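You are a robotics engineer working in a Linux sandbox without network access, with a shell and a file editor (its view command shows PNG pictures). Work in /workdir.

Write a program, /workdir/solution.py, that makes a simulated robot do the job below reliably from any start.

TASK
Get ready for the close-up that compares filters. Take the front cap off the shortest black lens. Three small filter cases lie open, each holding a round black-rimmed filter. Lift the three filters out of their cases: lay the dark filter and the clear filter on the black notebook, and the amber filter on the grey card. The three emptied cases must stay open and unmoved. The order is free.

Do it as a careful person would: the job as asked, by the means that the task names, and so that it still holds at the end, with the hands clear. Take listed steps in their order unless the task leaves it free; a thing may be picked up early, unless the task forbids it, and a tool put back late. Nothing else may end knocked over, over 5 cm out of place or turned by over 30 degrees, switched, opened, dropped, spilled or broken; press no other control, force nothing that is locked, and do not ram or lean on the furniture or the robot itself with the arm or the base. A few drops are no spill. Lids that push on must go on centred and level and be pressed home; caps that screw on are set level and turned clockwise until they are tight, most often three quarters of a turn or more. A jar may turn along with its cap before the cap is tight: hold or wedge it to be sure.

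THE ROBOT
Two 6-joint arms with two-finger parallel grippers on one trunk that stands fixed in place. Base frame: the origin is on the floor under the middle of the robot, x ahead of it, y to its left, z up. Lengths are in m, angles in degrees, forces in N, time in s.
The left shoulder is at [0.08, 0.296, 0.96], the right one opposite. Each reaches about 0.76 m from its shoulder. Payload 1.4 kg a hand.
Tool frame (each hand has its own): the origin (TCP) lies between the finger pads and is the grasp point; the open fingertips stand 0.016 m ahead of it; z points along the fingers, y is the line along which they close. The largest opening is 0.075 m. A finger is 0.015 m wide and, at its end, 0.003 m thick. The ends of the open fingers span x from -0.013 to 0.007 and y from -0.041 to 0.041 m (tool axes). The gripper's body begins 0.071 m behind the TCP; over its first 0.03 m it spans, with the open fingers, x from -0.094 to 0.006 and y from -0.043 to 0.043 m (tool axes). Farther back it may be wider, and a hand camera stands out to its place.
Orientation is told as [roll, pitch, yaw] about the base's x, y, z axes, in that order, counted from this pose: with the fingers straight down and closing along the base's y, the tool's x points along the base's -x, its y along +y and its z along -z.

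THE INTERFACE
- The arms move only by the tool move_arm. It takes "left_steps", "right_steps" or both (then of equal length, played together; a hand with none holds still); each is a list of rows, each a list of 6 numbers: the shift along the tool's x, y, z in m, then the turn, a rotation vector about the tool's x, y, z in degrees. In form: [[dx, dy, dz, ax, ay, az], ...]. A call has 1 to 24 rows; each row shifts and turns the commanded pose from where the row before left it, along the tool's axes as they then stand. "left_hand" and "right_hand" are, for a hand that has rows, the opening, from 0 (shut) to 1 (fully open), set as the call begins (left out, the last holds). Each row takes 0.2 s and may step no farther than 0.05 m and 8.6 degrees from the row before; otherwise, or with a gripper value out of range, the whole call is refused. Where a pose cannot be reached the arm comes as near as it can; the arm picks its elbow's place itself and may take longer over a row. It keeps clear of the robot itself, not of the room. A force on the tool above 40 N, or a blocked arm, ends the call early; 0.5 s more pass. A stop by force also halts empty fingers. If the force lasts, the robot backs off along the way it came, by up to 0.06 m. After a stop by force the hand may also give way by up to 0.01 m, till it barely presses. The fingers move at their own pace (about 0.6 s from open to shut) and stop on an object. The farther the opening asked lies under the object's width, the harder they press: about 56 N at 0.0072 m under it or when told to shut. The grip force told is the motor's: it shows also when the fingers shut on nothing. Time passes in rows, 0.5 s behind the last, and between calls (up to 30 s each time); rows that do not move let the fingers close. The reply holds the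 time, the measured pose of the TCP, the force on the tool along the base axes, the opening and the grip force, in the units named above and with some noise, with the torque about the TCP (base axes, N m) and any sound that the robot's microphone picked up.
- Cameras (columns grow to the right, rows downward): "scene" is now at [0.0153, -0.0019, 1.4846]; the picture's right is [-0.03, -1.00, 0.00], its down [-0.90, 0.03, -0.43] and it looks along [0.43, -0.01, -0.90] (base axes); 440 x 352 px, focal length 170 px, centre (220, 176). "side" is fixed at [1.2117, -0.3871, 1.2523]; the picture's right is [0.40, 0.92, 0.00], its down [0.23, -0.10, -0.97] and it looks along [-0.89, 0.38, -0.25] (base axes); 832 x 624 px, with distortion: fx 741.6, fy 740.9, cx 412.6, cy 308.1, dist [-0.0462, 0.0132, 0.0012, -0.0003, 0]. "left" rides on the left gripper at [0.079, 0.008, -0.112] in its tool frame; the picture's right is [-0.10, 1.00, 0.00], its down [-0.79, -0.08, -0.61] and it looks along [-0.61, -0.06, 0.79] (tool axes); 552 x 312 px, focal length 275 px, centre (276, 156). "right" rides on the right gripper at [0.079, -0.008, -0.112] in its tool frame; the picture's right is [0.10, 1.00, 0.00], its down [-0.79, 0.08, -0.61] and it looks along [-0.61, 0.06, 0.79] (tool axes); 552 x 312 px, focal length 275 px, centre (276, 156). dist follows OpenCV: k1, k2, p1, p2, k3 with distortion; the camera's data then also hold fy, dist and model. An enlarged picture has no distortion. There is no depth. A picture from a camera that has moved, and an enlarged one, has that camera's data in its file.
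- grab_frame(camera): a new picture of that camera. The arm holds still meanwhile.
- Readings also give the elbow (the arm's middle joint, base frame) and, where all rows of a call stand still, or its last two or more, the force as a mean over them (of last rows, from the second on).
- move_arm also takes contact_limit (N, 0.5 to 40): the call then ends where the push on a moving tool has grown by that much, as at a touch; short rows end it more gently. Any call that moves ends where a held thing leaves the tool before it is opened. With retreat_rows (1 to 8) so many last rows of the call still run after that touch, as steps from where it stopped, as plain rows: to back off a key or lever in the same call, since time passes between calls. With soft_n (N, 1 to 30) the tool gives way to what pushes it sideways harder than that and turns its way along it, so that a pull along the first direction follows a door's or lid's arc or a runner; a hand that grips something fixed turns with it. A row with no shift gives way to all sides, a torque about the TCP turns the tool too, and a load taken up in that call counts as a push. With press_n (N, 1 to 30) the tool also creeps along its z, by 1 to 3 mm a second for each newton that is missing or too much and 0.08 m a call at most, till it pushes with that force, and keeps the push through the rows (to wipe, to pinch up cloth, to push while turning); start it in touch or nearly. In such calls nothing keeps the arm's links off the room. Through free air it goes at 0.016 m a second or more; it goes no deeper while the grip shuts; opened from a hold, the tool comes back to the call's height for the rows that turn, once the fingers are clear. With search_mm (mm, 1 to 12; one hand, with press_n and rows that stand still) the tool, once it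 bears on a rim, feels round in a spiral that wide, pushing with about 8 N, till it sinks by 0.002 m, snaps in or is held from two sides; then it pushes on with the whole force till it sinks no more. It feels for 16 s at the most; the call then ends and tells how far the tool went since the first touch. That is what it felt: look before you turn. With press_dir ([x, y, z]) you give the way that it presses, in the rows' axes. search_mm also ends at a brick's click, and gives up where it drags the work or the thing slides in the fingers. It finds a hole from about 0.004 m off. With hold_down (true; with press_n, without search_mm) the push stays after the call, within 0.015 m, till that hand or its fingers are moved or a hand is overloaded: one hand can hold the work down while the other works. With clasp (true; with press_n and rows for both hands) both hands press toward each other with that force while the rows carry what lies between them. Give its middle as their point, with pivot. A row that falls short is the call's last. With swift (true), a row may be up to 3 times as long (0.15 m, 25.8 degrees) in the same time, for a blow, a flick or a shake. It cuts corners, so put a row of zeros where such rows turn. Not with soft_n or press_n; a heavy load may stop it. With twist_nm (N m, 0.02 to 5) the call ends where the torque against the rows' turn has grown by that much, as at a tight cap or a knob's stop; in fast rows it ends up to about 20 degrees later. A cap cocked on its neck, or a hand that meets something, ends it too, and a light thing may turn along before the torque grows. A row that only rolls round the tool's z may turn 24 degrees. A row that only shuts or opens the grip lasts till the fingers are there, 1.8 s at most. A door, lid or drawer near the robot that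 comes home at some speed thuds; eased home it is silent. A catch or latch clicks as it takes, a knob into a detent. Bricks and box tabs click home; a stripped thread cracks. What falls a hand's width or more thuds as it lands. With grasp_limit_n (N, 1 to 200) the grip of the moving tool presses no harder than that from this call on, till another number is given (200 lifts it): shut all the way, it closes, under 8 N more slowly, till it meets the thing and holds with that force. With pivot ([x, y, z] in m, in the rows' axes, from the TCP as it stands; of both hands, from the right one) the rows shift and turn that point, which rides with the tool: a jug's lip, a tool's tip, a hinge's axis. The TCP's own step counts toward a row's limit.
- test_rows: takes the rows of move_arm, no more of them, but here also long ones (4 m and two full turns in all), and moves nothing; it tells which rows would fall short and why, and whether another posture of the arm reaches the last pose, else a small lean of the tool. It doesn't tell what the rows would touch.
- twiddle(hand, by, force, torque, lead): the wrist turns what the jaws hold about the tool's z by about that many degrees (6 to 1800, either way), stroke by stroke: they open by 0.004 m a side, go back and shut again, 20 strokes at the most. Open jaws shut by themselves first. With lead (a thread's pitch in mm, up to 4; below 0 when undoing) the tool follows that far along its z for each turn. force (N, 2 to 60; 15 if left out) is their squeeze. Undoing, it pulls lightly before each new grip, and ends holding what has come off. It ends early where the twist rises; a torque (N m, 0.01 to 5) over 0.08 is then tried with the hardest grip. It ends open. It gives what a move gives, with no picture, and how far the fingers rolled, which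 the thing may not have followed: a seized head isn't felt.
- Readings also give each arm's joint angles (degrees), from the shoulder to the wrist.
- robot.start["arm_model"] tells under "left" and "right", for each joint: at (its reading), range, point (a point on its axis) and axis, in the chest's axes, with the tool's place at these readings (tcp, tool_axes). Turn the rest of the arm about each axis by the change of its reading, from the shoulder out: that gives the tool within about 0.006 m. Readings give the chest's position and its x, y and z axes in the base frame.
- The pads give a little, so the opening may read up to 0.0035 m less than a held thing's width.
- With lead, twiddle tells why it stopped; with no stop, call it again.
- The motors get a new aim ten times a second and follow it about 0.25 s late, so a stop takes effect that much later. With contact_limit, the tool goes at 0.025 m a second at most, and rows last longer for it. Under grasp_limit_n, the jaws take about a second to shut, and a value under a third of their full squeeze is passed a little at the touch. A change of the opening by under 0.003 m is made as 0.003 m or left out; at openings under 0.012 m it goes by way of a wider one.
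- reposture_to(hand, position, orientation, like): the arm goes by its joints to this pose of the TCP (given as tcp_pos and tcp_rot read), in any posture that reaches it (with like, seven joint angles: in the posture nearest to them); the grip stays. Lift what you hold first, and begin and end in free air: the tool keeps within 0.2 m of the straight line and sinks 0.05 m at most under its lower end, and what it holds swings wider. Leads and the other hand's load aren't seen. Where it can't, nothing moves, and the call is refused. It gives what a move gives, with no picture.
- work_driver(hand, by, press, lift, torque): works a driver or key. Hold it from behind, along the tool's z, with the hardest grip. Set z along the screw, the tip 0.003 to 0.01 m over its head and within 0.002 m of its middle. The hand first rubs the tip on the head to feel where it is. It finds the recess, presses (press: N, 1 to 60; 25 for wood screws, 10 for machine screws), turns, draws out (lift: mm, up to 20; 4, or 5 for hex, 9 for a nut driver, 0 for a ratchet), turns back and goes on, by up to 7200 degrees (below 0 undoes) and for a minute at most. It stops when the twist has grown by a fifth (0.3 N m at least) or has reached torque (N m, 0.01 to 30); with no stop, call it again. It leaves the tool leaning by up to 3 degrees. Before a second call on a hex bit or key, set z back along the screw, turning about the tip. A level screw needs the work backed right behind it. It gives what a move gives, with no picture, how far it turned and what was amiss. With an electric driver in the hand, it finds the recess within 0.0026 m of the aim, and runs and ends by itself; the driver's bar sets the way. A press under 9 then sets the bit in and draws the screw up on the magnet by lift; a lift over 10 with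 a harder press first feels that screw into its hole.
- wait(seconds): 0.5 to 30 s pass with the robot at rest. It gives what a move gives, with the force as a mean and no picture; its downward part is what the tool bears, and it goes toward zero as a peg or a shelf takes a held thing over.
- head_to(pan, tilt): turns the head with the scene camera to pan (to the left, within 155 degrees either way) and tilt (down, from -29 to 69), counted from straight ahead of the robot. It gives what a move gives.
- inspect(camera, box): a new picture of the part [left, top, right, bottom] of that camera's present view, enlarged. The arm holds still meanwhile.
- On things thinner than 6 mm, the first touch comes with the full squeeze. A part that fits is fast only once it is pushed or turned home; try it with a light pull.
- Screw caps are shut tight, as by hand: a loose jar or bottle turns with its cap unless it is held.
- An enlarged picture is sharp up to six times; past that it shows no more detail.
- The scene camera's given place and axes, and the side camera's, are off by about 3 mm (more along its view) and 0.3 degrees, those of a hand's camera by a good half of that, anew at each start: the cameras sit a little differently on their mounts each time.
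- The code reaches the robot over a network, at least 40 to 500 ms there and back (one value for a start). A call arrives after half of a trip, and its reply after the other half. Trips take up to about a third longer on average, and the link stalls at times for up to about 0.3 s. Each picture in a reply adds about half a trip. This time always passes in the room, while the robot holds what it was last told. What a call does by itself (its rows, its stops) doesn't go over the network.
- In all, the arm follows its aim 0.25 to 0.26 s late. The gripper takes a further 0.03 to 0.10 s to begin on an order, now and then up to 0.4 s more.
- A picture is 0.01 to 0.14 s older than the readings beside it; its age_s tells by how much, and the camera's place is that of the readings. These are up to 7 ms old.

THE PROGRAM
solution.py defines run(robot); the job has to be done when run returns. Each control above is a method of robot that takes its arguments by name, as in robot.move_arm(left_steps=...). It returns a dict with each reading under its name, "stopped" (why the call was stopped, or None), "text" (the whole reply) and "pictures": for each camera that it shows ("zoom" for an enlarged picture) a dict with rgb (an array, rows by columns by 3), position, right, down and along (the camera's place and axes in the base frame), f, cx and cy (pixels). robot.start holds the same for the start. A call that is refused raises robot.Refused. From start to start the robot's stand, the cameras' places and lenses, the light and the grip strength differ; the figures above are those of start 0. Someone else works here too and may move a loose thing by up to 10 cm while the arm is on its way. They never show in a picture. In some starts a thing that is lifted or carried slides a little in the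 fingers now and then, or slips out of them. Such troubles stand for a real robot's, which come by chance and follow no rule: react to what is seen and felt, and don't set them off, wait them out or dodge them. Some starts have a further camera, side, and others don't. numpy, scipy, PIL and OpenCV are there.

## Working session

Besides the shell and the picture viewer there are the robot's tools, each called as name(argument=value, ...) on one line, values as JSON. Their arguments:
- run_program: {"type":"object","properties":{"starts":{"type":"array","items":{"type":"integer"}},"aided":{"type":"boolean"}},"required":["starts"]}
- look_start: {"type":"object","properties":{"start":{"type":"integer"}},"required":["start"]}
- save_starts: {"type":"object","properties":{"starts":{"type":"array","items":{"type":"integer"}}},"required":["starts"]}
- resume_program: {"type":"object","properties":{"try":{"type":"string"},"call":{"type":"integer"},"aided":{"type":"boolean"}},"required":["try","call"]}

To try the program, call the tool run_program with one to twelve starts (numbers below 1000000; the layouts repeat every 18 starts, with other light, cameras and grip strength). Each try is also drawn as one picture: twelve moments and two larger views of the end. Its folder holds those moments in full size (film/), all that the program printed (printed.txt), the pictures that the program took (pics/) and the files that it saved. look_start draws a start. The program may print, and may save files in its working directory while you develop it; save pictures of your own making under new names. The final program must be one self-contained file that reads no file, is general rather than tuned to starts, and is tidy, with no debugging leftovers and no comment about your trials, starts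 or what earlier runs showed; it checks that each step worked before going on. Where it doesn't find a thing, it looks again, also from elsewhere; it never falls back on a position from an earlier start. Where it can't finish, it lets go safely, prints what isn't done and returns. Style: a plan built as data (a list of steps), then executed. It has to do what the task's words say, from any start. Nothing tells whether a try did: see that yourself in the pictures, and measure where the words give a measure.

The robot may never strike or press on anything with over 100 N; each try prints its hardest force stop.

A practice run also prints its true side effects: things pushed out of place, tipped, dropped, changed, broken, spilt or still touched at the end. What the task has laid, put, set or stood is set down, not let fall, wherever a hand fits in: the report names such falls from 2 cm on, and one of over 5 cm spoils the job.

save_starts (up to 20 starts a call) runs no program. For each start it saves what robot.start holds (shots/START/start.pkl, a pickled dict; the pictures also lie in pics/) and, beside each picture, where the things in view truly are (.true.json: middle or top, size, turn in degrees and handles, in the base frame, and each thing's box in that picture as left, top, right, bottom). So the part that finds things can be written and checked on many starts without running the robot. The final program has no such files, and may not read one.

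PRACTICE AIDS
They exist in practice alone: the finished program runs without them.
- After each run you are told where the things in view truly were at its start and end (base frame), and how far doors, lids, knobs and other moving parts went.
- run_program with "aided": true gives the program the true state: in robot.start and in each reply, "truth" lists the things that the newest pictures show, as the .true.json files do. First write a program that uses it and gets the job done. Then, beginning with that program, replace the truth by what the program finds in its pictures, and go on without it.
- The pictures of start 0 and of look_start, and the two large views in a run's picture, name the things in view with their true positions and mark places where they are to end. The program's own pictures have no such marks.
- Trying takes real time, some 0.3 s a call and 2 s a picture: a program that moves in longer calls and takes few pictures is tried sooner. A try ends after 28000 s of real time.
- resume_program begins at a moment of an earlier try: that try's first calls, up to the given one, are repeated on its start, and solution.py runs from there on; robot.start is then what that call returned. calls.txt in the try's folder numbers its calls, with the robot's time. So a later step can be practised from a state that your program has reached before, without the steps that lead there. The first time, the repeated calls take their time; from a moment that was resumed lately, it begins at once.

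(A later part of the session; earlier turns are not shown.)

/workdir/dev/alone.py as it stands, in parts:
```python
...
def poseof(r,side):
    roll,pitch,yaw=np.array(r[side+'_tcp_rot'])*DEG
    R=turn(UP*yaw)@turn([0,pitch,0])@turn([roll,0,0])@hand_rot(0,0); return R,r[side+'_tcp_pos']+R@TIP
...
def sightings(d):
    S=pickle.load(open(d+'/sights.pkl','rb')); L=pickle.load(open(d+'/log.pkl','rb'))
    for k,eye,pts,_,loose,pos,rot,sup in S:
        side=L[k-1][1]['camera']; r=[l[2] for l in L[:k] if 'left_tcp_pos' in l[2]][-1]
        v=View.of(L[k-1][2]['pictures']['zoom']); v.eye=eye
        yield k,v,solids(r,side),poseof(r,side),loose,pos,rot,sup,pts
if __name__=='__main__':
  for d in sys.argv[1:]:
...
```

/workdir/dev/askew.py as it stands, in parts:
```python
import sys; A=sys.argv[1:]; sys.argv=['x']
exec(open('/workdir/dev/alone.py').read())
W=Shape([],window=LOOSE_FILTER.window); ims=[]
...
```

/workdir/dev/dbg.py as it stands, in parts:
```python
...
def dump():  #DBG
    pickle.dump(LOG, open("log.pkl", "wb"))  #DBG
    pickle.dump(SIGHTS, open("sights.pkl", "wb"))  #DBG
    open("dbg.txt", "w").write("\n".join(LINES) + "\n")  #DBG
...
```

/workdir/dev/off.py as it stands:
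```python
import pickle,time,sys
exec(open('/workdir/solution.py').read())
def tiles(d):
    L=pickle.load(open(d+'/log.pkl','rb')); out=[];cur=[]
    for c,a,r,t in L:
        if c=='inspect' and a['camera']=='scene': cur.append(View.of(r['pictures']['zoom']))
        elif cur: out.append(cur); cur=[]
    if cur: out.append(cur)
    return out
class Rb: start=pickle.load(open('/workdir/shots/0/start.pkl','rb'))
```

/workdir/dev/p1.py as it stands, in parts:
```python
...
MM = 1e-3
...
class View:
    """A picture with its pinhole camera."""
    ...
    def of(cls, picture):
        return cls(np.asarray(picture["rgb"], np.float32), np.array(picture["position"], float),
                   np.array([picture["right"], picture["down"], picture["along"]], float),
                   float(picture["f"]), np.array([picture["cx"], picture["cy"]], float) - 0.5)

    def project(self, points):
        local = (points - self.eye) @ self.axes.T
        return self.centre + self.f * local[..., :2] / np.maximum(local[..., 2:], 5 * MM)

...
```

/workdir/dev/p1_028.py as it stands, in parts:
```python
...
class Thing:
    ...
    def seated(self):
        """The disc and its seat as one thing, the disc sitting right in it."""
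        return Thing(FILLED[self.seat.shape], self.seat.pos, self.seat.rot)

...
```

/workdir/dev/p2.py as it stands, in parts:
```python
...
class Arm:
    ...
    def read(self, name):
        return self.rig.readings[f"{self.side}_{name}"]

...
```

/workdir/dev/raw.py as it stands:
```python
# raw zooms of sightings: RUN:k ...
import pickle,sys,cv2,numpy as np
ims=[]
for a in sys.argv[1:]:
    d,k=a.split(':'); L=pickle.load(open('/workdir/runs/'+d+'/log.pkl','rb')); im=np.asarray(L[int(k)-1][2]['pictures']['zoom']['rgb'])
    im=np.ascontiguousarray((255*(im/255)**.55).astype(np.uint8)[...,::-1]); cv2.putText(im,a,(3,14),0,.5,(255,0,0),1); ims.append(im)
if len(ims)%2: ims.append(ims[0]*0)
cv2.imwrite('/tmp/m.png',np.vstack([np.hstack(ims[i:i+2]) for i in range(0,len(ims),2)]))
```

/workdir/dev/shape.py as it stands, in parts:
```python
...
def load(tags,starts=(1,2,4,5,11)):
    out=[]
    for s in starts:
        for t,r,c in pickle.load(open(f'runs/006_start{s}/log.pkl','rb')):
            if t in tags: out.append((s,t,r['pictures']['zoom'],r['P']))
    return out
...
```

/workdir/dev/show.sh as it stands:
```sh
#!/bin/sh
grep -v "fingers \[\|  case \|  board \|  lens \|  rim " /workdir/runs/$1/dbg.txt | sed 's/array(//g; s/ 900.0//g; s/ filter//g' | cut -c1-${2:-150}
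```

View /tmp/m.png

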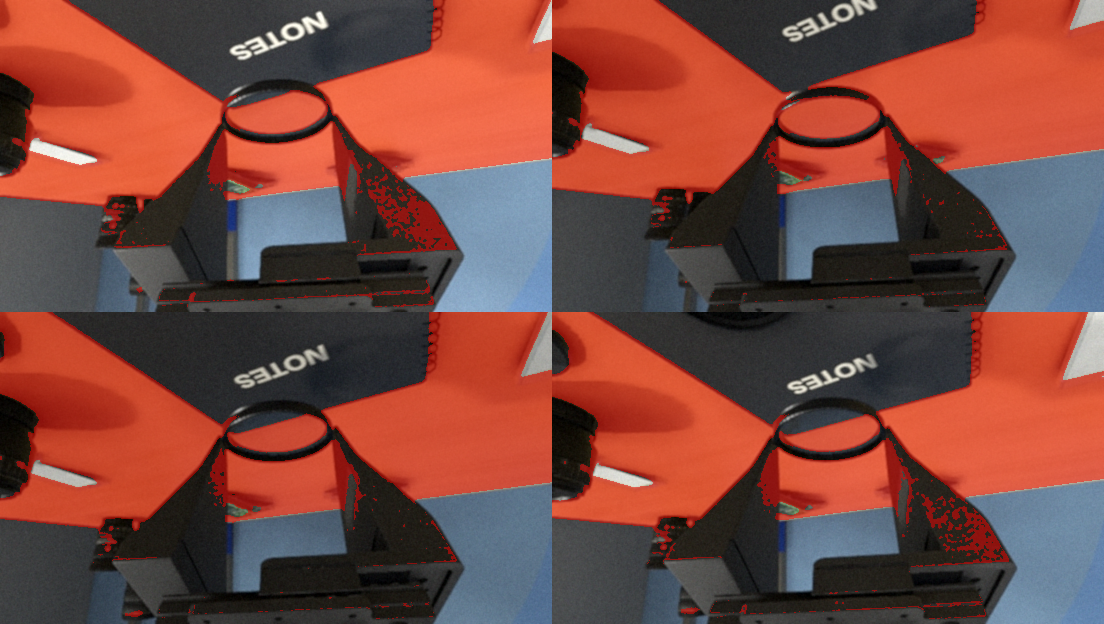

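```bash
cd /workdir; dev/show.sh 029_start5 150 | awk -F'[][]' '($2>=190 && $2<=199) || ($2>=336 && $2<=352) || ($2>=294 && $2<=310)' | grep -v refine; cat dev/downs.py; grep -c . runs/029_start5/calls.txt; sed -n 147,148p runs/029_start5/calls.txt | cut -c1-600
```

```text
[190]    down -0.8 w 0.069 0.1 tip [463.6 254.8 894.7] lag [-2.1  0.0 -5.4] F [1.2, -0.5, 2.3]
[191]    down -1.0 w 0.0689 0.0 tip [463.6 254.6 894.5] lag [-1.8 -0.1 -3.1] F [1.6, -0.8, 4.8]
[192]  rest [-0.9  1.3 -0.7 -0.2]
[193]   sight L [465.6 254.3 891.7] [-2.3  5.2 -0.0] 0.82
[194]  shut w 0.0591 5.6 tip [464.2 255.5 894.4] lag [-1.5  0.7 -5.7] F [-1.1, 0.2, 2.1]
[195]  up w 0.0591 6.1 tip [459.2 255.5 911.0] lag [ -6.4   0.7 -20.1] F [0.4, -0.4, -4.1]
[196]  up w 0.0591 5.9 tip [459.1 255.2 925.7] lag [ -6.5   0.4 -19.9] F [-0.1, 0.0, -2.5]
[197]  over w 0.0591 5.9 tip [577.3  99.4 925.1] lag [-10.5   5.2 -20.5] F [-2.1, 1.0, -1.2]
[198]  ground 109 of 181
[294]   sight C [566.7 363.6 892.3] [-1.8  3.3  2.7] 0.69
[295]  shut w 0.0588 10.0 tip [563.6 364.4 902.5] lag [ -3.8  -1.3 -16.0] F [-2.0, -0.4, 0.3]
[296]  up w 0.0588 10.0 tip [562.8 364.1 932.0] lag [ -4.6  -1.5 -14.5] F [-4.8, -0.6, -2.9]
[298]  over w 0.0588 9.1 tip [501.3  99.7 934.3] lag [ -3.3   2.7 -12.2] F [-5.6, 3.1, -2.5]
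[299]  ground 0 of 169
[300]    down 15.5 w 0.0588 8.9 tip [503.1  99.0 927.9] lag [-1.5  1.9 -6.7] F [0.4, 0.6, 1.9]
[301]    down 11.1 w 0.0588 9.4 tip [502.6  99.1 923.5] lag [-2.0  2.0 -5.7] F [-0.8, 0.4, 1.5]
[302]    down 7.9 w 0.0588 9.2 tip [502.8  98.8 920.3] lag [-1.8  1.7 -6.4] F [-5.5, 1.3, 0.3]
[303]    down 4.1 w 0.0588 8.8 tip [502.2  98.7 916.5] lag [-2.4  1.6 -7.7] F [1.2, -0.6, 1.0]
[304]    down 1.8 w 0.0588 9.5 tip [501.7  98.7 914.2] lag [-2.9  1.7 -7.5] F [0.3, 0.0, 0.9]
[305]    down 0.4 w 0.0588 9.2 tip [502.3  98.3 912.8] lag [-2.4  1.3 -6.4] F [3.0, 0.2, 2.8]
[306]    down -0.8 w 0.0588 9.0 tip [503.7  97.9 911.6] lag [-1.0  0.9 -5.0] F [1.7, -0.8, 3.0]
[307]    down -0.7 w 0.0588 9.1 tip [504.6  97.2 911.7] lag [-0.0  0.2 -2.4] F [5.9, -1.5, 5.0]
[308]    down -1.3 w 0.0588 9.4 tip [505.7  97.0 911.2] lag [ 1.1 -0.1 -0.5] F [1.8, 0.1, 5.3]
[336]  shut w 0.0596 4.8 tip [457.0 337.5 894.5] lag [-2.6 -1.6 -8.5] F [1.4, 0.3, 3.0]
[337]  up w 0.0596 5.1 tip [453.8 337.2 920.7] lag [ -5.8  -1.9 -20.6] F [0.6, -0.5, -2.1]
[338]  up w 0.0596 4.7 tip [453.9 336.9 933.5] lag [ -5.7  -2.2 -19.9] F [0.2, -1.9, -2.3]
[340]  over w 0.0596 5.4 tip [584.5  96.6 941.5] lag [ -4.9   2.8 -11.9] F [-1.0, 0.6, 1.4]
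[341]  ground 0 of 167
[342]    down 17.5 w 0.0596 5.2 tip [587.3  95.2 925.0] lag [-2.1  1.4 -4.4] F [-9.6, 3.9, -3.4]
[343]    down 6.1 w 0.0596 5.1 tip [584.8  96.3 913.6] lag [-4.6  2.5 -8.3] F [-9.4, 3.4, -1.9]
[344]    down 6.3 w 0.0596 4.2 tip [585.9  95.7 913.7] lag [-3.5  1.8 -5.7] F [-2.3, 0.6, 1.7]
[345]    down 4.2 w 0.0596 4.9 tip [586.3  95.9 911.6] lag [-3.1  2.0 -5.3] F [0.2, -0.1, 1.2]
[346]    down 1.1 w 0.0596 4.6 tip [586.8  95.5 908.5] lag [-2.7  1.7 -5.9] F [3.0, -0.9, 2.6]
[347]    down 0.8 w 0.0596 5.1 tip [587.3  94.8 908.3] lag [-2.1  1.0 -3.7] F [1.2, -0.2, 2.7]
[348]    down 0.6 w 0.0596 5.5 tip [587.4  94.8 908.1] lag [-2.0  1.0 -1.4] F [5.6, -1.2, 4.9]
import sys,re
for d in sys.argv[1:]:
    cur=[]
    for l in list(open(f'/workdir/runs/{d}/dbg.txt'))+['']:
        m=re.match(r'\[(\d+)\]\s+down (\S+) w (\S+) (\S+)',l)
        if m: cur.append(m)
        elif cur:
            if float(cur[0][4])>2: print(d[4:],cur[0][1],'LAY',' '.join(m[2] for m in cur))
            elif 'all' in __import__('os').environ: print(d[4:],cur[0][1],' '.join(m[2] for m in cur))
            cur=[]
359
147 198.1 s move_arm
148 198.2 s grab_frame
```

```bash
cd /workdir; cat > /tmp/g.py <<'E'
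exec(open('/workdir/dev/alone.py').read().split("if __name__")[0])
L=pickle.load(open('/workdir/runs/029_start5/log.pkl','rb')); ims=[]
for k in (148,198,245,341):
    p=L[k-1][2]['pictures']['left']; v=View.of(p); r=L[k-2][2]
    print(k,v.eye/MM,v.axes[2]*100,r['left_tcp_rot'],r['left_joint angles'],poseof(r,'left')[1]/MM, p.get('age_s'), L[k-1][2].get('left_joint angles'))
    print(L[k-2][2]['text'][:300].replace('\n',' | '))
    im=v.rgb.copy()
    for z,c in ((0.913,(255,0,0)),(0.905,(0,255,0))):
      for a in np.linspace(-1,1,40):
        for P in ([a*.105,.075],[a*.105,-.075],[.105,a*.075],[-.105,a*.075]):
            q=v.project(np.array([.5483+P[0]-.005,.0969+P[1]-.004,z])); cv2.circle(im,tuple(int(x) for x in q),1,c,-1)
    ims.append(im.clip(0,255).astype(np.uint8)[...,::-1])
cv2.imwrite('/tmp/m.png',np.vstack([np.hstack(ims[i:i+2]) for i in range(0,len(ims),2)]))
E
python /tmp/g.py
```

```text
148 [472.0 151.2 994.1] [ 80.0 -39.6 -45.2] [-3.6, -25.4, -19.3] [20.2, 63.6, 0.0, 19.6, 71.4, 86.8, 0.8] [580.6  97.4 914.4] 0.033 None
time_s: 198.1 | left_tcp_pos: [0.5785, 0.0991, 0.9302] | left_tcp_rot: [-3.6, -25.4, -19.3] | left_ft_force: [3.0, -0.3, -0.3] | left_ft_torque: [0.01, 0.11, -0.09] | left_gripper_width: 0.0591 | left_finger_force: 6.1 | left_joint angles: [20.2, 63.6, 0.0, 19.6, 71.4, 86.8, 0.8] | left_elbow: [0.3011, 0.2121, 1.07
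198 [ 467.5  151.6 1006.6] [ 80.6 -38.6 -45.0] [-3.5, -25.5, -18.6] [20.2, 63.2, 0.0, 17.9, 73.4, 87.2, 1.4] [577.3  99.4 925.1] 0.031 None
time_s: 262.5 | left_tcp_pos: [0.5752, 0.1011, 0.9409] | left_tcp_rot: [-3.5, -25.5, -18.6] | left_ft_force: [-2.1, 1.0, -1.2] | left_ft_torque: [0.11, 0.1, 0.1] | left_gripper_width: 0.0591 | left_finger_force: 5.9 | left_joint angles: [20.2, 63.2, 0.0, 17.9, 73.4, 87.2, 1.4] | left_elbow: [0.3, 0.2119, 1.079] | rig
245 [ 470.8  149.0 1011.0] [ 82.5 -38.8 -41.2] [-3.5, -27.8, -18.4] [20.3, 63.7, 0.0, 15.7, 72.8, 87.4, 1.7] [584.5  95.3 932.7] 0.034 None
time_s: 325.1 | left_tcp_pos: [0.5818, 0.0972, 0.9484] | left_tcp_rot: [-3.5, -27.8, -18.4] | left_ft_force: [1.3, -1.0, -0.8] | left_ft_torque: [0.01, 0.04, 0.03] | left_gripper_width: 0.0592 | left_finger_force: 6.5 | left_joint angles: [20.3, 63.7, 0.0, 15.7, 72.8, 87.4, 1.7] | left_elbow: [0.301, 0.2109, 1.0773
341 [ 470.3  150.7 1018.4] [ 83.7 -39.5 -38.0] [-3.3, -29.2, -18.7] [20.3, 57.7, 0.0, 25.8, 67.1, 87.4, 1.4] [584.5  96.6 941.5] 0.031 None
time_s: 455.0 | left_tcp_pos: [0.5814, 0.0986, 0.9571] | left_tcp_rot: [-3.3, -29.2, -18.7] | left_ft_force: [-1.0, 0.6, 1.4] | left_ft_torque: [0.04, 0.04, 0.01] | left_gripper_width: 0.0596 | left_finger_force: 5.4 | left_joint angles: [20.3, 57.7, 0.0, 25.8, 67.1, 87.4, 1.4] | left_elbow: [0.2881, 0.2161, 1.101]
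```

View /tmp/m.png

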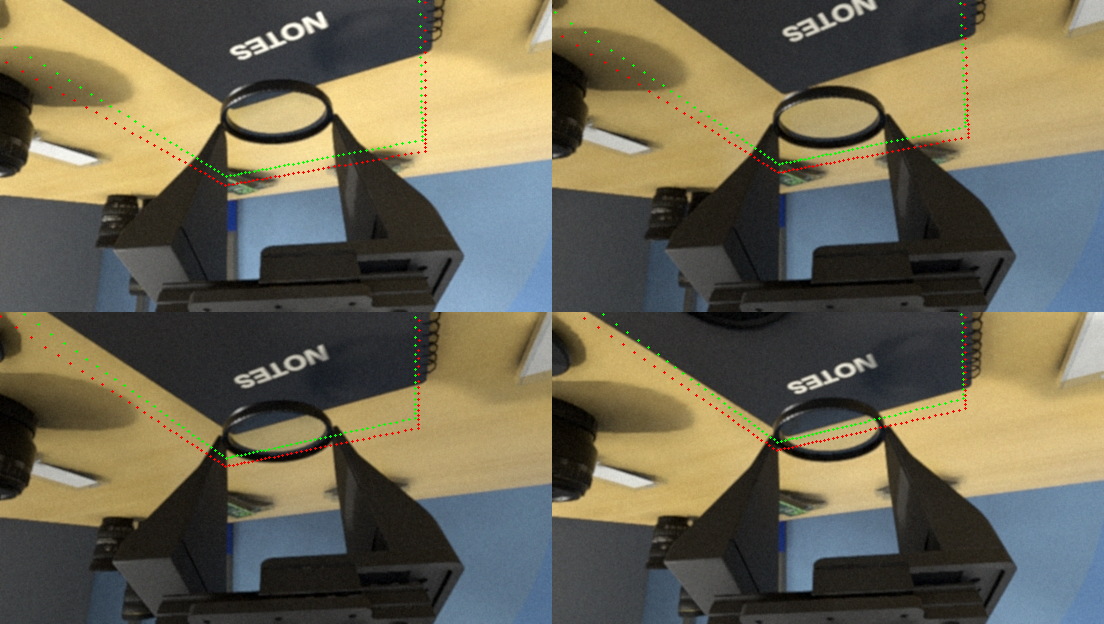

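```bash
cd /workdir; python dev/downs.py 028_start0 028_start2 028_start4 028_start5 029_start0 029_start2 029_start4 029_start5 | awk '{print $1,$2,"first",$4,"last",$NF,"n",NF-3}' | column -c 200; python - <<'E'
import pickle,numpy as np
s=pickle.load(open('/workdir/shots/5/start.pkl','rb')); print(s['arm_model']['left'])
L=pickle.load(open('/workdir/runs/029_start5/log.pkl','rb'))
for k in list(range(145,151))+list(range(339,349)):
    r=L[k-1][2]; print(k,L[k-1][0],r.get('left_joint angles'),r.get('left_tcp_rot'),r.get('left_ft_force'),r.get('left_ft_torque'))
E
```

```text
{'at': [0.06, 7.55, 0.0, 117.53, 55.58, 90.41, -0.31], 'range': [[-148.0, 173.0], [-88.0, 118.0], [0.0, 0.0], [2.0, 175.0], [-88.0, 88.0], [2.0, 178.0], [-118.0, 118.0]], 'point': [[0.06, 0.3, -0.0409], [0.08, 0.3, 0.0], [0.08, 0.3, 0.0], [0.1147, 0.2999, 0.2617], [0.3497, 0.2997, 0.17], [0.3883, 0.2996, 0.0955], [0.3484, 0.2999, 0.0607]], 'axis': [[0.0, 0.0, -1.0], [0.0011, 1.0, 0.0], [0.0, 0.0, 0.0], [0.0011, 1.0, 0.0], [0.0011, 1.0, 0.0], [0.9999, -0.0011, -0.0115], [0.0115, -0.0071, 0.9999]], 'slides': [False, False, False, False, False, False, False], 'tcp': [0.3029, 0.3012, -0.0698], 'tool_axes': [[-0.9999, 0.0066, 0.0116], [0.0066, 1.0, 0.007], [-0.0115, 0.0071, -0.9999]]}
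145 move_arm [-0.4, 42.8, 0.0, 60.9, 56.6, 66.8, -39.1] [-5.0, -29.7, -41.5] [-0.1, -0.7, 1.4] [0.03, 0.05, 0.0]
146 move_arm [-0.3, 43.4, 0.0, 54.6, 62.9, 66.8, -39.0] [-5.6, -29.2, -41.1] [-6.1, 0.2, -1.5] [-0.02, -0.06, -0.02]
147 move_arm [20.2, 63.6, 0.0, 19.6, 71.4, 86.8, 0.8] [-3.6, -25.4, -19.3] [3.0, -0.3, -0.3] [0.01, 0.11, -0.09]
148 grab_frame None None None None
149 move_arm [20.2, 62.4, 0.0, 16.1, 71.6, 86.8, 0.8] [-3.7, -29.8, -19.3] [-3.1, 1.6, 2.1] [-0.07, -0.12, -0.08]
150 move_arm [5.7, 14.1, 0.0, 98.2, 41.3, 88.5, 1.0] [-2.0, -26.3, -4.6] [3.8, -0.8, 0.6] [0.02, 0.02, 0.06]
339 move_arm [19.9, 54.3, 0.0, 31.4, 64.4, 87.4, 1.3] [-3.4, -29.9, -18.3] [-0.2, 0.7, 1.5] [0.07, 0.08, 0.05]
340 move_arm [20.3, 57.7, 0.0, 25.8, 67.1, 87.4, 1.4] [-3.3, -29.2, -18.7] [-1.0, 0.6, 1.4] [0.04, 0.04, 0.01]
341 grab_frame None None None None
342 move_arm [20.3, 52.4, 0.0, 40.3, 56.5, 87.5, 1.3] [-3.2, -30.7, -18.8] [-9.6, 3.9, -3.4] [-0.03, -0.06, 0.04]
343 move_arm [20.3, 52.3, 0.0, 42.8, 55.2, 87.5, 1.3] [-3.2, -29.6, -18.8] [-9.4, 3.4, -1.9] [0.0, -0.02, 0.05]
344 move_arm [20.3, 52.1, 0.0, 43.2, 54.5, 87.5, 1.3] [-3.2, -30.1, -18.8] [-2.3, 0.6, 1.7] [0.03, 0.06, 0.03]
345 move_arm [20.3, 52.1, 0.0, 43.7, 54.1, 87.5, 1.3] [-3.2, -30.1, -18.8] [0.2, -0.1, 1.2] [0.02, 0.03, 0.04]
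346 move_arm [20.3, 51.9, 0.0, 44.8, 53.0, 87.5, 1.3] [-3.2, -30.2, -18.8] [3.0, -0.9, 2.6] [0.05, 0.08, 0.05]
347 move_arm [20.4, 51.9, 0.0, 44.9, 52.7, 87.5, 1.3] [-3.2, -30.4, -18.8] [1.2, -0.2, 2.7] [0.01, 0.03, 0.04]
348 move_arm [20.3, 51.8, 0.0, 45.3, 52.4, 87.5, 1.3] [-3.2, -30.5, -18.8] [5.6, -1.2, 4.9] [0.1, 0.01, 0.0]bash: column: command not found
```

```bash
cd /workdir; python dev/downs.py 028_start0 028_start2 028_start4 028_start5 029_start0 029_start2 029_start4 029_start5 | awk '{printf "%s %s first %s last %s n %d | ", $1,$2,$4,$NF,NF-3; if (NR%3==0) print ""}'; cat > /tmp/g.py <<'E'
exec(open('/workdir/dev/alone.py').read().split("if __name__")[0])
L=pickle.load(open('/workdir/runs/029_start5/log.pkl','rb')); ims=[]
np.set_printoptions(precision=2)
for k in (135,137,144,148,151,198,245,299,341):
    p=list(L[k-1][2]['pictures'].values())[0]; v=View.of(p); r=[l[2] for l in L[:k] if 'left_tcp_pos' in l[2]][-1]; R,t=poseof(r,'left')
    print(k,(v.eye-t)@R/MM,r['time_s'],L[k-1][2].get('time_s'),L[k-1][2]['text'][:150])
print(L[146][1]); print(L[146][2]['text'][-300:])
E
python /tmp/g.py
```

```text
start0 66 first 46.4 last -2.6 n 11 | start0 106 first 11.3 last -0.6 n 8 | start0 145 first 7.8 last 0.1 n 5 | 
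start2 96 first 42.6 last 4.8 n 8 | start2 225 first 0.8 last 0.1 n 3 | start2 259 first 8.6 last 0.3 n 5 | 
start2 320 first 17.5 last -2.8 n 10 | start4 65 first 57.9 last -0.3 n 8 | start4 103 first 11.7 last -2.6 n 10 | 
start4 219 first 11.0 last -2.9 n 8 | start4 396 first 9.2 last 0.5 n 5 | start5 79 first 58.5 last -6.5 n 12 | 
start5 122 first 10.6 last -1.6 n 7 | start0 64 first 47.4 last 0.4 n 9 | start0 106 first 11.8 last -4.0 n 13 | 
start0 152 first 6.2 last -0.4 n 6 | start0 568 first 12.8 last -1.5 n 9 | start2 63 first 51.5 last 2.1 n 9 | 
start2 103 first 14.6 last -3.5 n 11 | start2 174 first 8.5 last 0.3 n 7 | start2 213 first 13.3 last -2.7 n 10 | 
start4 67 first 58.3 last 1.6 n 8 | start4 108 first 13.2 last -3.2 n 11 | start4 152 first 8.2 last -1.3 n 6 | 
start4 207 first 10.7 last -3.1 n 10 | start5 66 first 58.7 last -5.1 n 11 | start5 106 first 12.4 last -2.3 n 11 | 
start5 152 first 14.4 last -6.4 n 14 | start5 202 first 15.6 last 0.3 n 9 | start5 248 first 20.5 last -0.3 n 9 | 
start5 300 first 15.5 last -1.3 n 9 | start5 342 first 17.5 last 0.6 n 7 | 135 [  73.66    7.46 -127.97] 182.3 None 2.03 times; it has an f, cx and cy of its own
137 [  73.54    7.21 -128.06] 185.1 None 2.11 times; it has an f, cx and cy of its own
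144 [  73.78    7.37 -127.85] 190.2 None 2.56 times; it has an f, cx and cy of its own
148 [  74.44    7.15 -124.29] 198.1 None taken
151 [  73.77    7.17 -128.36] 203.9 None taken
198 [  73.88    6.76 -126.20] 262.5 None taken
245 [  73.94    7.24 -128.18] 325.1 None taken
299 [  73.78    7.07 -128.34] 401.6 None taken
341 [  72.04    7.20 -129.00] 455.0 None taken
{'left_steps': [[9.400601073022492e-05, -6.093152704841129e-05, -2.7038092762020736e-05, -0.012685265683489027, -0.34797435584527087, 0.7400713441410405], [-0.001249133406777105, -0.0011336823719314696, 0.0008019266037583877, -0.13524155213658592, -4.06694585666313e-16, -0.2164317256452826], [-0.0036805375983219864, -0.003371010259491503, 0.002363064937277732, -0.399813951623668, -6.691704612065947e-16, -0.6398360719757038], [-0.005895158781372304, -0.005547113621665193, 0.0037859796414824783, -0.6469125629034609, -1.2265786717253076e-15, -1.0352765116848506], [-0.007755949789160159, -0.00762153654601252, 0.004983326779138408, -0.8657379909533991, 1.0258989542071681e-15, -1.3854704000253597], [-0.009154747972450545, -0.0095288676257702, 0.0058860068203385645, -1.046726514527132, 1.8127161362105547e-15, -1.6751125836605532], [-0.01002213109994631, -0.011177207177435953, 0.0064493893744911705, -1.1819680666647971, -1.8516498675674626e-15, -1.8915443093075648], [-0.010333850220729303, -0.012455132990452531, 0.006657387544636211, -1.2655519425770743, -4.0079139014439655e-16, -2.0253064720010703], [-0.010112102026052552, -0.013245952415152988, 0.006523293828188012, -1.2938251258069298, 6.944034708486504e-16, -2.070553023369711], [-0.009420459487871582, -0.01344611735059561, 0.006086637669355455, -1.265551942577074, -3.4859530212559143e-15, -2.0253064720010703], [-0.008352569675534341, -0.012983602269973027, 0.005406131609246059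, -1.1819680666649686, 1.845436277408116e-15, -1.891544309307843], [-0.00701636830510717, -0.011832181608312689, 0.004549798903469578, -1.04672651452713, -1.2830364425963255e-15, -1.675112583660555], [-0.0055169405276349745, -0.010018845790345428, 0.003584238512970206, -0.8657379909534015, 3.1607939013044383e-16, -1.3854704000253584], [-0.003941724242945686, -0.007623562692490639, 0.0025653382674584845, -0.6469125629034629, 7.156012953433828e-16, -1.0352765116848495], [-0.002351268681647431, -0.0047724687388895, 0.0015324455308022259, -0.39981395162366956, -1.0288956902799412e-17, -0.6398360719757028], [-0.0007773905858560661, -0.001626700226610797, 0.0005071489729814865, -0.13524155213658437, 1.661017367747361e-15, -0.21643172564528348]]}
0.1
right_joint angles: [-47.8, -2.5, 0.0, 96.6, 66.0, 89.1, -2.6]
right_elbow: [0.066, -0.3059, 1.2241]
left joints allow a turn about the tool's z of: [120.0, -120.0]
chest position: [0.0001, -0.0001, 0.96]
chest axes: [[1.0, 0.0, 0.0], [0.0, 1.0, 0.0], [0.0, 0.0, 1.0]]
head pan, tilt: [0.1, 52.0]
```

```bash
cd /workdir; dev/show.sh 029_start0 130 | grep -v "refine\|  down" | awk -F'[][]' '$2>=170 && $2<=275' | head -90; python dev/raw.py 029_start0:229 029_start0:243 029_start0:261 029_start0:546
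```

```text
[171]   sight C [518.8 364.9 901.8] [-1.2 -2.7  5.0] 0.86
[171]   sight L [518.2 364.0 906.4] [-1.9 -2.7  5.0] 0.78
[174]   sight C [517.7 364.7 902.6] [-0.7 -2.7  5.3] 0.82
[174]  hover [-0.4 -0.1 -2.3  0.4]
[178]  rest [-1.3  0.4 -2.3  0.5]
[179]   sight C [518.3 367.2 901.2] [-1.0 -3.2  5.0] 0.84
[180]  shut w 0.0621 7.9 tip [515.4 363.4 909.2] lag [-1.8 -1.6 -3.5] F [-1.0, 0.3, -1.5]
[185]   sight C [519.9 364.5 902.2] [-1.0 -2.9  8.8] 0.8
[185]   sight L [519.0 363.4 907.8] [-2.7 -1.8  8.9] 0.69
[188]   sight C [519.5 364.5 902.6] [-1.0 -3.1  8.8] 0.83
[188]  hover [0.6 0.1 3.5 0.7]
[190]   sight C [519.6 365.1 902.3] [-1.3 -3.5  8.4] 0.83
[190]  hover [-0.6 -0.9 -0.8  0.5]
[196]  rest [-1.4 -0.2 -0.9  0.5]
[197]   sight C [519.8 366.4 901.5] [-1.5 -3.4  8.4] 0.82
[198]  shut w 0.0568 4.0 tip [518.4 363.4 912.6] lag [-1.3  0.3 -2.1] F [5.1, -0.1, 1.5]
[203]   sight C [524.6 363.0 904.2] [-1.8 -3.9  8.6] 0.82
[203]   sight L [523.7 362.0 909.6] [-4.1 -2.5  8.7] 0.68
[206]   sight C [523.6 364.3 903.6] [-2.4 -4.8  8.0] 0.82
[206]  hover [-1.5 -2.4  3.1  1.5]
[208]   sight C [523.9 365.1 903.8] [-2.5 -4.9  7.9] 0.8
[208]  hover [-0.4 -0.1  0.1  0.0]
[215]  rest [ 0.8 -0.5 -0.3 -0.2]
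[216]   sight C [524.6 366.3 902.3] [-2.2 -4.4  8.1] 0.83
[217]  shut w 0.0577 5.1 tip [523.3 365.2 913.3] lag [-1.3 -0.3 -1.4] F [2.3, 0.9, 0.8]
[218]  up w 0.0577 5.8 tip [522.9 365.3 941.1] lag [-1.6 -0.2 -1.6] F [-4.0, 0.0, -2.6]
[219] SHORT 233 stopped in row 8 (left hand): the held thing left the tool; the commanded pose is now the measured one
[219] TROUBLE the left arm stopped: stopped in row 8 (left hand): the held thing left the tool; the commanded pose is now the meas
[226] SURVEY {'dark ': [522.2, 366.7]), 'clear': ([541.4, 108.9, 913.0]), [0.0, 0.0])), 'amber': ([ 495.6, -340.8,  902.0]), [0.0,
[226] FETCH dark left 20 48 [455.9 102.9 913.0]
[229]   sight C [525.8 367.9 899.7] [-7.1 -9.9  2.8] 0.66
[229]   sight L [522.0 350.6 907.5] [-2.6 -7.1  2.6] 0.61
[232]   sight C [526.3 372.5] [ -6.7 -10.4   2.3] 0.64
[232]  hover [-4.8 -5.7  8.2 -0.1]
[234]   sight C [527.4 373.5 899.6] [ -6.8 -10.6   1.8] 0.66
[234]  hover [-1.3 -0.2  2.1  0.3]
[238]  rest [-1.9 -0.1 11.6  0.0]
[239]   sight C [528.1 374.2 899.3] [ -6.9 -10.7   1.5] 0.66
[243]   sight C [530.0 373.4 897.8] [ -7.8 -12.0   1.8] 0.64
[243]   sight L [525.9 355.7 908.7] [-7.2 -2.3  2.4] 0.62
[246]   sight C [528.5 374.0 899.3] [ -6.9 -11.1   1.7] 0.63
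[246]  hover [-0.1 -2.1  6.7 -1.2]
[248]   sight C [530.3 375.3 897.3] [ -7.5 -11.8   0.8] 0.66
[248]  hover [-0.7 -1.4  7.4  0.4]
[250]   sight C [530.9 376.1 897.9] [ -7.4 -11.4   0.8] 0.66
[250]  hover [-0.8 -2.2  4.1 -0.5]
[252]   sight C [532.5 377.7 896.0] [ -7.8 -11.9   0.4] 0.64
[252]  hover [-2.3 -1.5  5.2  0.6]
[256]  rest [-0.9 -2.4 14.2  0.2]
[257]   sight C [534.7 378.0 895.6] [ -7.8 -11.8   0.1] 0.65
[261]   sight C [536.5 376.7 895.4] [ -8.7 -13.1   0.1] 0.64
[261]   sight L [530.0 356.8 908.9] [-7.3 -2.5  0.7] 0.62
[264]   sight C [538.6 380.0 894.0] [ -8.7 -13.5  -0.9] 0.66
[264]  hover [-3.5 -3.5 14.3  0.2]
[266]   sight C [540.0 382.7 892.0] [ -9.5 -14.1  -2.1] 0.65
[266]  hover [-2.3 -6.0  9.5  0.3]
[268]   sight C [538.4 381.1 893.8] [ -8.6 -13.4  -1.0] 0.62
[268]  hover [ 2.3 -0.5  4.4 -1.2]
[270]   sight C [536.7 379.3 894.6] [ -8.2 -12.7  -0.6] 0.62
[270]  hover [ 4.3 -0.6  2.1 -1.2]
[272]   sight C [535.1 377.8 896.2] [ -7.7 -12.0  -0.2] 0.61
[272]  hover [ 3.4 -1.0 -0.2 -1.1]
[274]   sight C [535.2 378.5 895.4] [ -7.6 -11.8  -0.2] 0.63
[274]  hover [ 0.3 -0.5 -0.3 -0.2]
```

View /tmp/m.png

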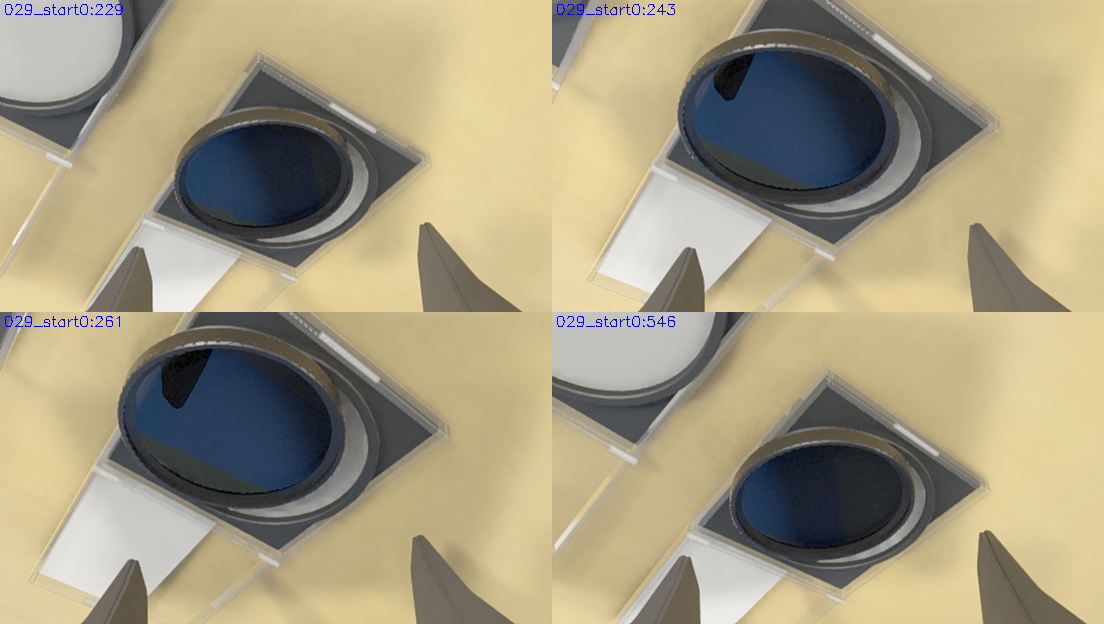

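```bash
cd /workdir; cat dev/lt.py; cat dev/seat.py | head -40; ls -la /tmp/*.pkl dev/*.pkl; dev/show.sh 029_start0 130 | grep -v "refine" | awk -F'[][]' '$2>=540 && $2<=568'
```

```text
exec(open('/workdir/dev/off.py').read())
D=pickle.load(open('/workdir/dev/loose.pkl','rb'))
def test(shape,show=(),ts=10,verbose=True):
    rng=np.random.default_rng(0); ims=[]; out=[]
    for d,k,kd,rgb,eye,axes,f,c,hid,R,tip,pos,rot in D:
        v=View(np.float32(rgb),eye,axes,f,c)
        o=Outline(v,v.edge_image(pos,True),shape,pos,hid)
        r2,p2,s2=o.search(turn([0,3*DEG,0]),pos,[10*MM]*3+[ts*DEG]*2+[1e-5],25*MM)
        out.append((d,k,p2,r2,s2))
        if verbose: print(d[4:],k,pos/MM,p2/MM,turn_vector(r2)[:2]/DEG,round(s2,2))
        if k in show:
            im=np.ascontiguousarray((255*(v.rgb/255)**.55).astype(np.uint8)[...,::-1])
            for p in v.project(o.points(r2,p2,2.5*MM)[0]@r2.T+p2): cv2.circle(im,tuple(int(round(x)) for x in p),1,(0,0,255),-1)
            cv2.putText(im,f'{k} {s2:.2f}',(3,14),0,.5,(255,0,0),1); ims.append(im)
    if len(ims)%2: ims.append(ims[0]*0)
    if ims: cv2.imwrite('/tmp/m.png',np.vstack([np.hstack(ims[i:i+2]) for i in range(0,len(ims),2)]))
    return out
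if len(sys.argv)>1: test(replace(LOOSE_FILTER,bore=[lathe((27.1,5)),lathe((27.1,.5))]),[int(a) for a in sys.argv[1:]])
# disc-alone fit against the well-supported case fits
import sys; A=sys.argv[1:]; sys.argv=['x']
exec(open('/workdir/dev/alone.py').read())
import re
def kind(v,pos,rot):
    c=np.median(sample(against_wood(v.rgb),v.project((lathe((10,7),(20,7)))@rot.T+pos)),0); return 'dark' if lightness(c)<.3 else 'amber' if greyness(c)<.35 else 'clear'
D=[]
for d in ['028_start0','028_start2','028_start4','028_start5','026_start0','026_start2','026_start4','026_start5','025_start1','025_start3','025_start6']:
    S=list(sightings('/workdir/runs/'+d)); ks=[s[0] for s in S]
    for k,v,hid,(R,tip),loose,pos,rot,sup,pts in S:
        if loose or sup<0.9 or pts[:,2].max()-pos[2]>0.03 or ks.count(k)>1: continue
        D.append((d,k,kind(v,pos,rot),v.rgb.astype(np.uint8),v.eye,v.axes,v.f,v.centre,hid,R,tip,pos,rot))
pickle.dump(D,open('/tmp/seated.pkl','wb')); print(len(D))
-rw-r--r-- 1 agent agent 15516714 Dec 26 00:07 /tmp/casefits.pkl
-rw-r--r-- 1 agent agent 65867759 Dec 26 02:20 /tmp/hard.pkl
-rw-r--r-- 1 agent agent 67942453 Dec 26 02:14 /tmp/seated.pkl
-rw-r--r-- 1 agent agent 21264416 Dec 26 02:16 dev/loose.pkl
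[543] SURVEY {'dark ': [530.2, 364.3]), 'clear': ([541.4, 108.9, 913.0]), [0.0, 0.0])), 'amber': ([ 495.6, -340.8,  902.0]), [0.0,
[543] FETCH dark left 20 53 [455.9 102.9 913.0]
[546]   sight C [526.4 351.4 911.1] [-1.0 -2.6  9.8] 0.68
[546]   sight L [518.4 345.0 921.6] [-5.5  2.2  9.9] 0.62
[549]   sight C [521.0 345.6 916.2] [ 0.4 -2.6 11.9] 0.7
[549]  hover [ 7.0 -1.4  3.4 -1.0]
[551]   sight C [520.8 343.6 914.8] [ 0.2 -2.8 11.6] 0.71
[551]  hover [2.6 2.1 0.1 0.6]
[553]   sight C [526.9 353.6 908.2] [-1.2 -2.9  9.8] 0.72
[553]  hover [-11.5  -3.0   7.4   1.0]
[555]   sight C [526.4 354.1 909.5] [-1.1 -2.7 10.0] 0.67
[555]  hover [-0.8 -1.3  4.3 -0.9]
[556]    down 10.0 w 0.0647 0.0 tip [524.7 351.4 928.0] lag [-2.0 -3.6  0.7] F [2.9, 0.1, 2.8]
[557]    down 7.1 w 0.0647 0.0 tip [524.5 351.4 925.0] lag [-2.2 -3.7  0.3] F [4.2, -0.7, 2.4]
[558]    down 6.1 w 0.0647 0.0 tip [525.7 351.4 924.1] lag [-1.2 -3.6  1.8] F [3.2, 0.0, 1.5]
[559]    down 3.7 w 0.0647 0.1 tip [525.8 351.4 921.7] lag [-1.2 -3.6  1.9] F [3.2, 0.0, 1.5]
[560]    down 1.0 w 0.0647 0.0 tip [525.6 351.5 919.0] lag [-1.5 -3.5  1.7] F [2.3, -0.1, 1.2]
[561]    down -2.2 w 0.0647 0.2 tip [525.5 351.3 915.8] lag [-1.7 -3.6  1.0] F [2.2, 0.4, 0.9]
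[561]  rest [-1.8 -1.3 -2.2 -0.8]
[562]   sight C [527.1 356.9 906.8] [-1.2 -2.9  9.4] 0.66
[563]  shut w 0.0594 4.7 tip [525.3 351.7 912.3] lag [-1.9 -3.2 -2.5] F [1.4, 0.1, 0.2]
[564]  up w 0.0594 4.3 tip [524.8 351.4 939.8] lag [-2.4 -3.5 -3.0] F [-1.7, -0.2, -1.4]
[566]  over w 0.0589 4.6 tip [449.8  92.4 944.9] lag [-1.7 -0.4  2.1] F [-4.6, 3.1, -1.3]
[567]  ground 0 of 158
[568]    down 12.8 w 0.0589 5.5 tip [450.2  91.7 935.1] lag [-1.3 -1.1  4.9] F [1.1, 0.3, 1.8]
```

```bash
cd /workdir; cp dev/p1.py dev/p1_029.py; cp dev/p2.py dev/p2_029.py; cp dev/p3.py dev/p3_029.py
cat > dev/mkaskew.py <<'E'
import sys; sys.argv=['x']
exec(open('/workdir/dev/alone.py').read())
D=[];last=0
for k,v,hid,(R,tip),loose,pos,rot,sup,pts in sightings('/workdir/runs/029_start0'):
    if 229<=k<=562 and k!=last and not loose: D.append(('029_start0',k,'dark',v.rgb.astype(np.uint8),v.eye,v.axes,v.f,v.centre,hid,R,tip,pos,rot)); last=k
print(len(D),[d[1] for d in D]); pickle.dump(D,open('/workdir/dev/askew.pkl','wb'))
for n in ('/tmp/seated.pkl','/tmp/hard.pkl','/workdir/dev/loose.pkl'):
    D=pickle.load(open(n,'rb')); print(n,len(D),len(D[0]),sorted(set((d[0],d[2]) for d in D)))
E
python dev/mkaskew.py
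python - <<'E'
import pickle,cv2,numpy as np
D=pickle.load(open('/workdir/dev/askew.pkl','rb')); d=[x for x in D if x[1]==261][0]
im=(255*(d[3]/255)**.5).astype(np.uint8)[0:230,90:400,::-1]
cv2.imwrite('/tmp/m.png',cv2.resize(im,None,fx=3.2,fy=3.2,interpolation=cv2.INTER_CUBIC))
E
```

```text
99 [229, 232, 234, 239, 243, 246, 248, 250, 252, 257, 261, 264, 266, 268, 270, 272, 274, 279, 283, 286, 288, 290, 295, 299, 309, 312, 314, 316, 321, 325, 328, 330, 332, 339, 343, 346, 348, 350, 352, 354, 359, 363, 366, 368, 370, 375, 379, 389, 392, 394, 399, 403, 406, 408, 410, 416, 420, 423, 425, 427, 429, 434, 438, 441, 443, 445, 450, 454, 464, 467, 469, 474, 478, 481, 483, 485, 487, 489, 491, 493, 498, 502, 505, 507, 509, 511, 516, 520, 523, 525, 527, 532, 536, 546, 549, 551, 553, 555, 562]
/tmp/seated.pkl 131 13 [('025_start1', 'amber'), ('025_start1', 'dark'), ('025_start3', 'amber'), ('025_start3', 'clear'), ('025_start3', 'dark'), ('025_start6', 'amber'), ('025_start6', 'clear'), ('025_start6', 'dark'), ('026_start0', 'amber'), ('026_start0', 'clear'), ('026_start0', 'dark'), ('026_start2', 'amber'), ('026_start2', 'clear'), ('026_start2', 'dark'), ('026_start4', 'amber'), ('026_start4', 'clear'), ('026_start4', 'dark'), ('026_start5', 'amber'), ('026_start5', 'dark'), ('028_start0', 'amber'), ('028_start0', 'clear'), ('028_start0', 'dark'), ('028_start2', 'amber'), ('028_start2', 'dark'), ('028_start4', 'amber'), ('028_start4', 'dark'), ('028_start5', 'amber'), ('028_start5', 'clear'), ('028_start5', 'dark')]
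/tmp/hard.pkl 127 13 [('025_start1', 'clear'), ('025_start3', 'clear'), ('025_start3', 'dark'), ('025_start6', 'clear'), ('025_start6', 'dark'), ('026_start0', 'amber'), ('026_start0', 'dark'), ('026_start2', 'amber'), ('026_start2', 'clear'), ('026_start2', 'dark'), ('026_start5', 'amber'), ('026_start5', 'clear'), ('026_start5', 'dark'), ('028_start0', 'clear'), ('028_start2', 'amber'), ('028_start2', 'clear'), ('028_start2', 'dark'), ('028_start4', 'clear'), ('028_start4', 'dark'), ('028_start5', 'clear'), ('028_start5', 'dark')]
/workdir/dev/loose.pkl 41 13 [('028_start0', ''), ('028_start4', ''), ('028_start5', '')]
```

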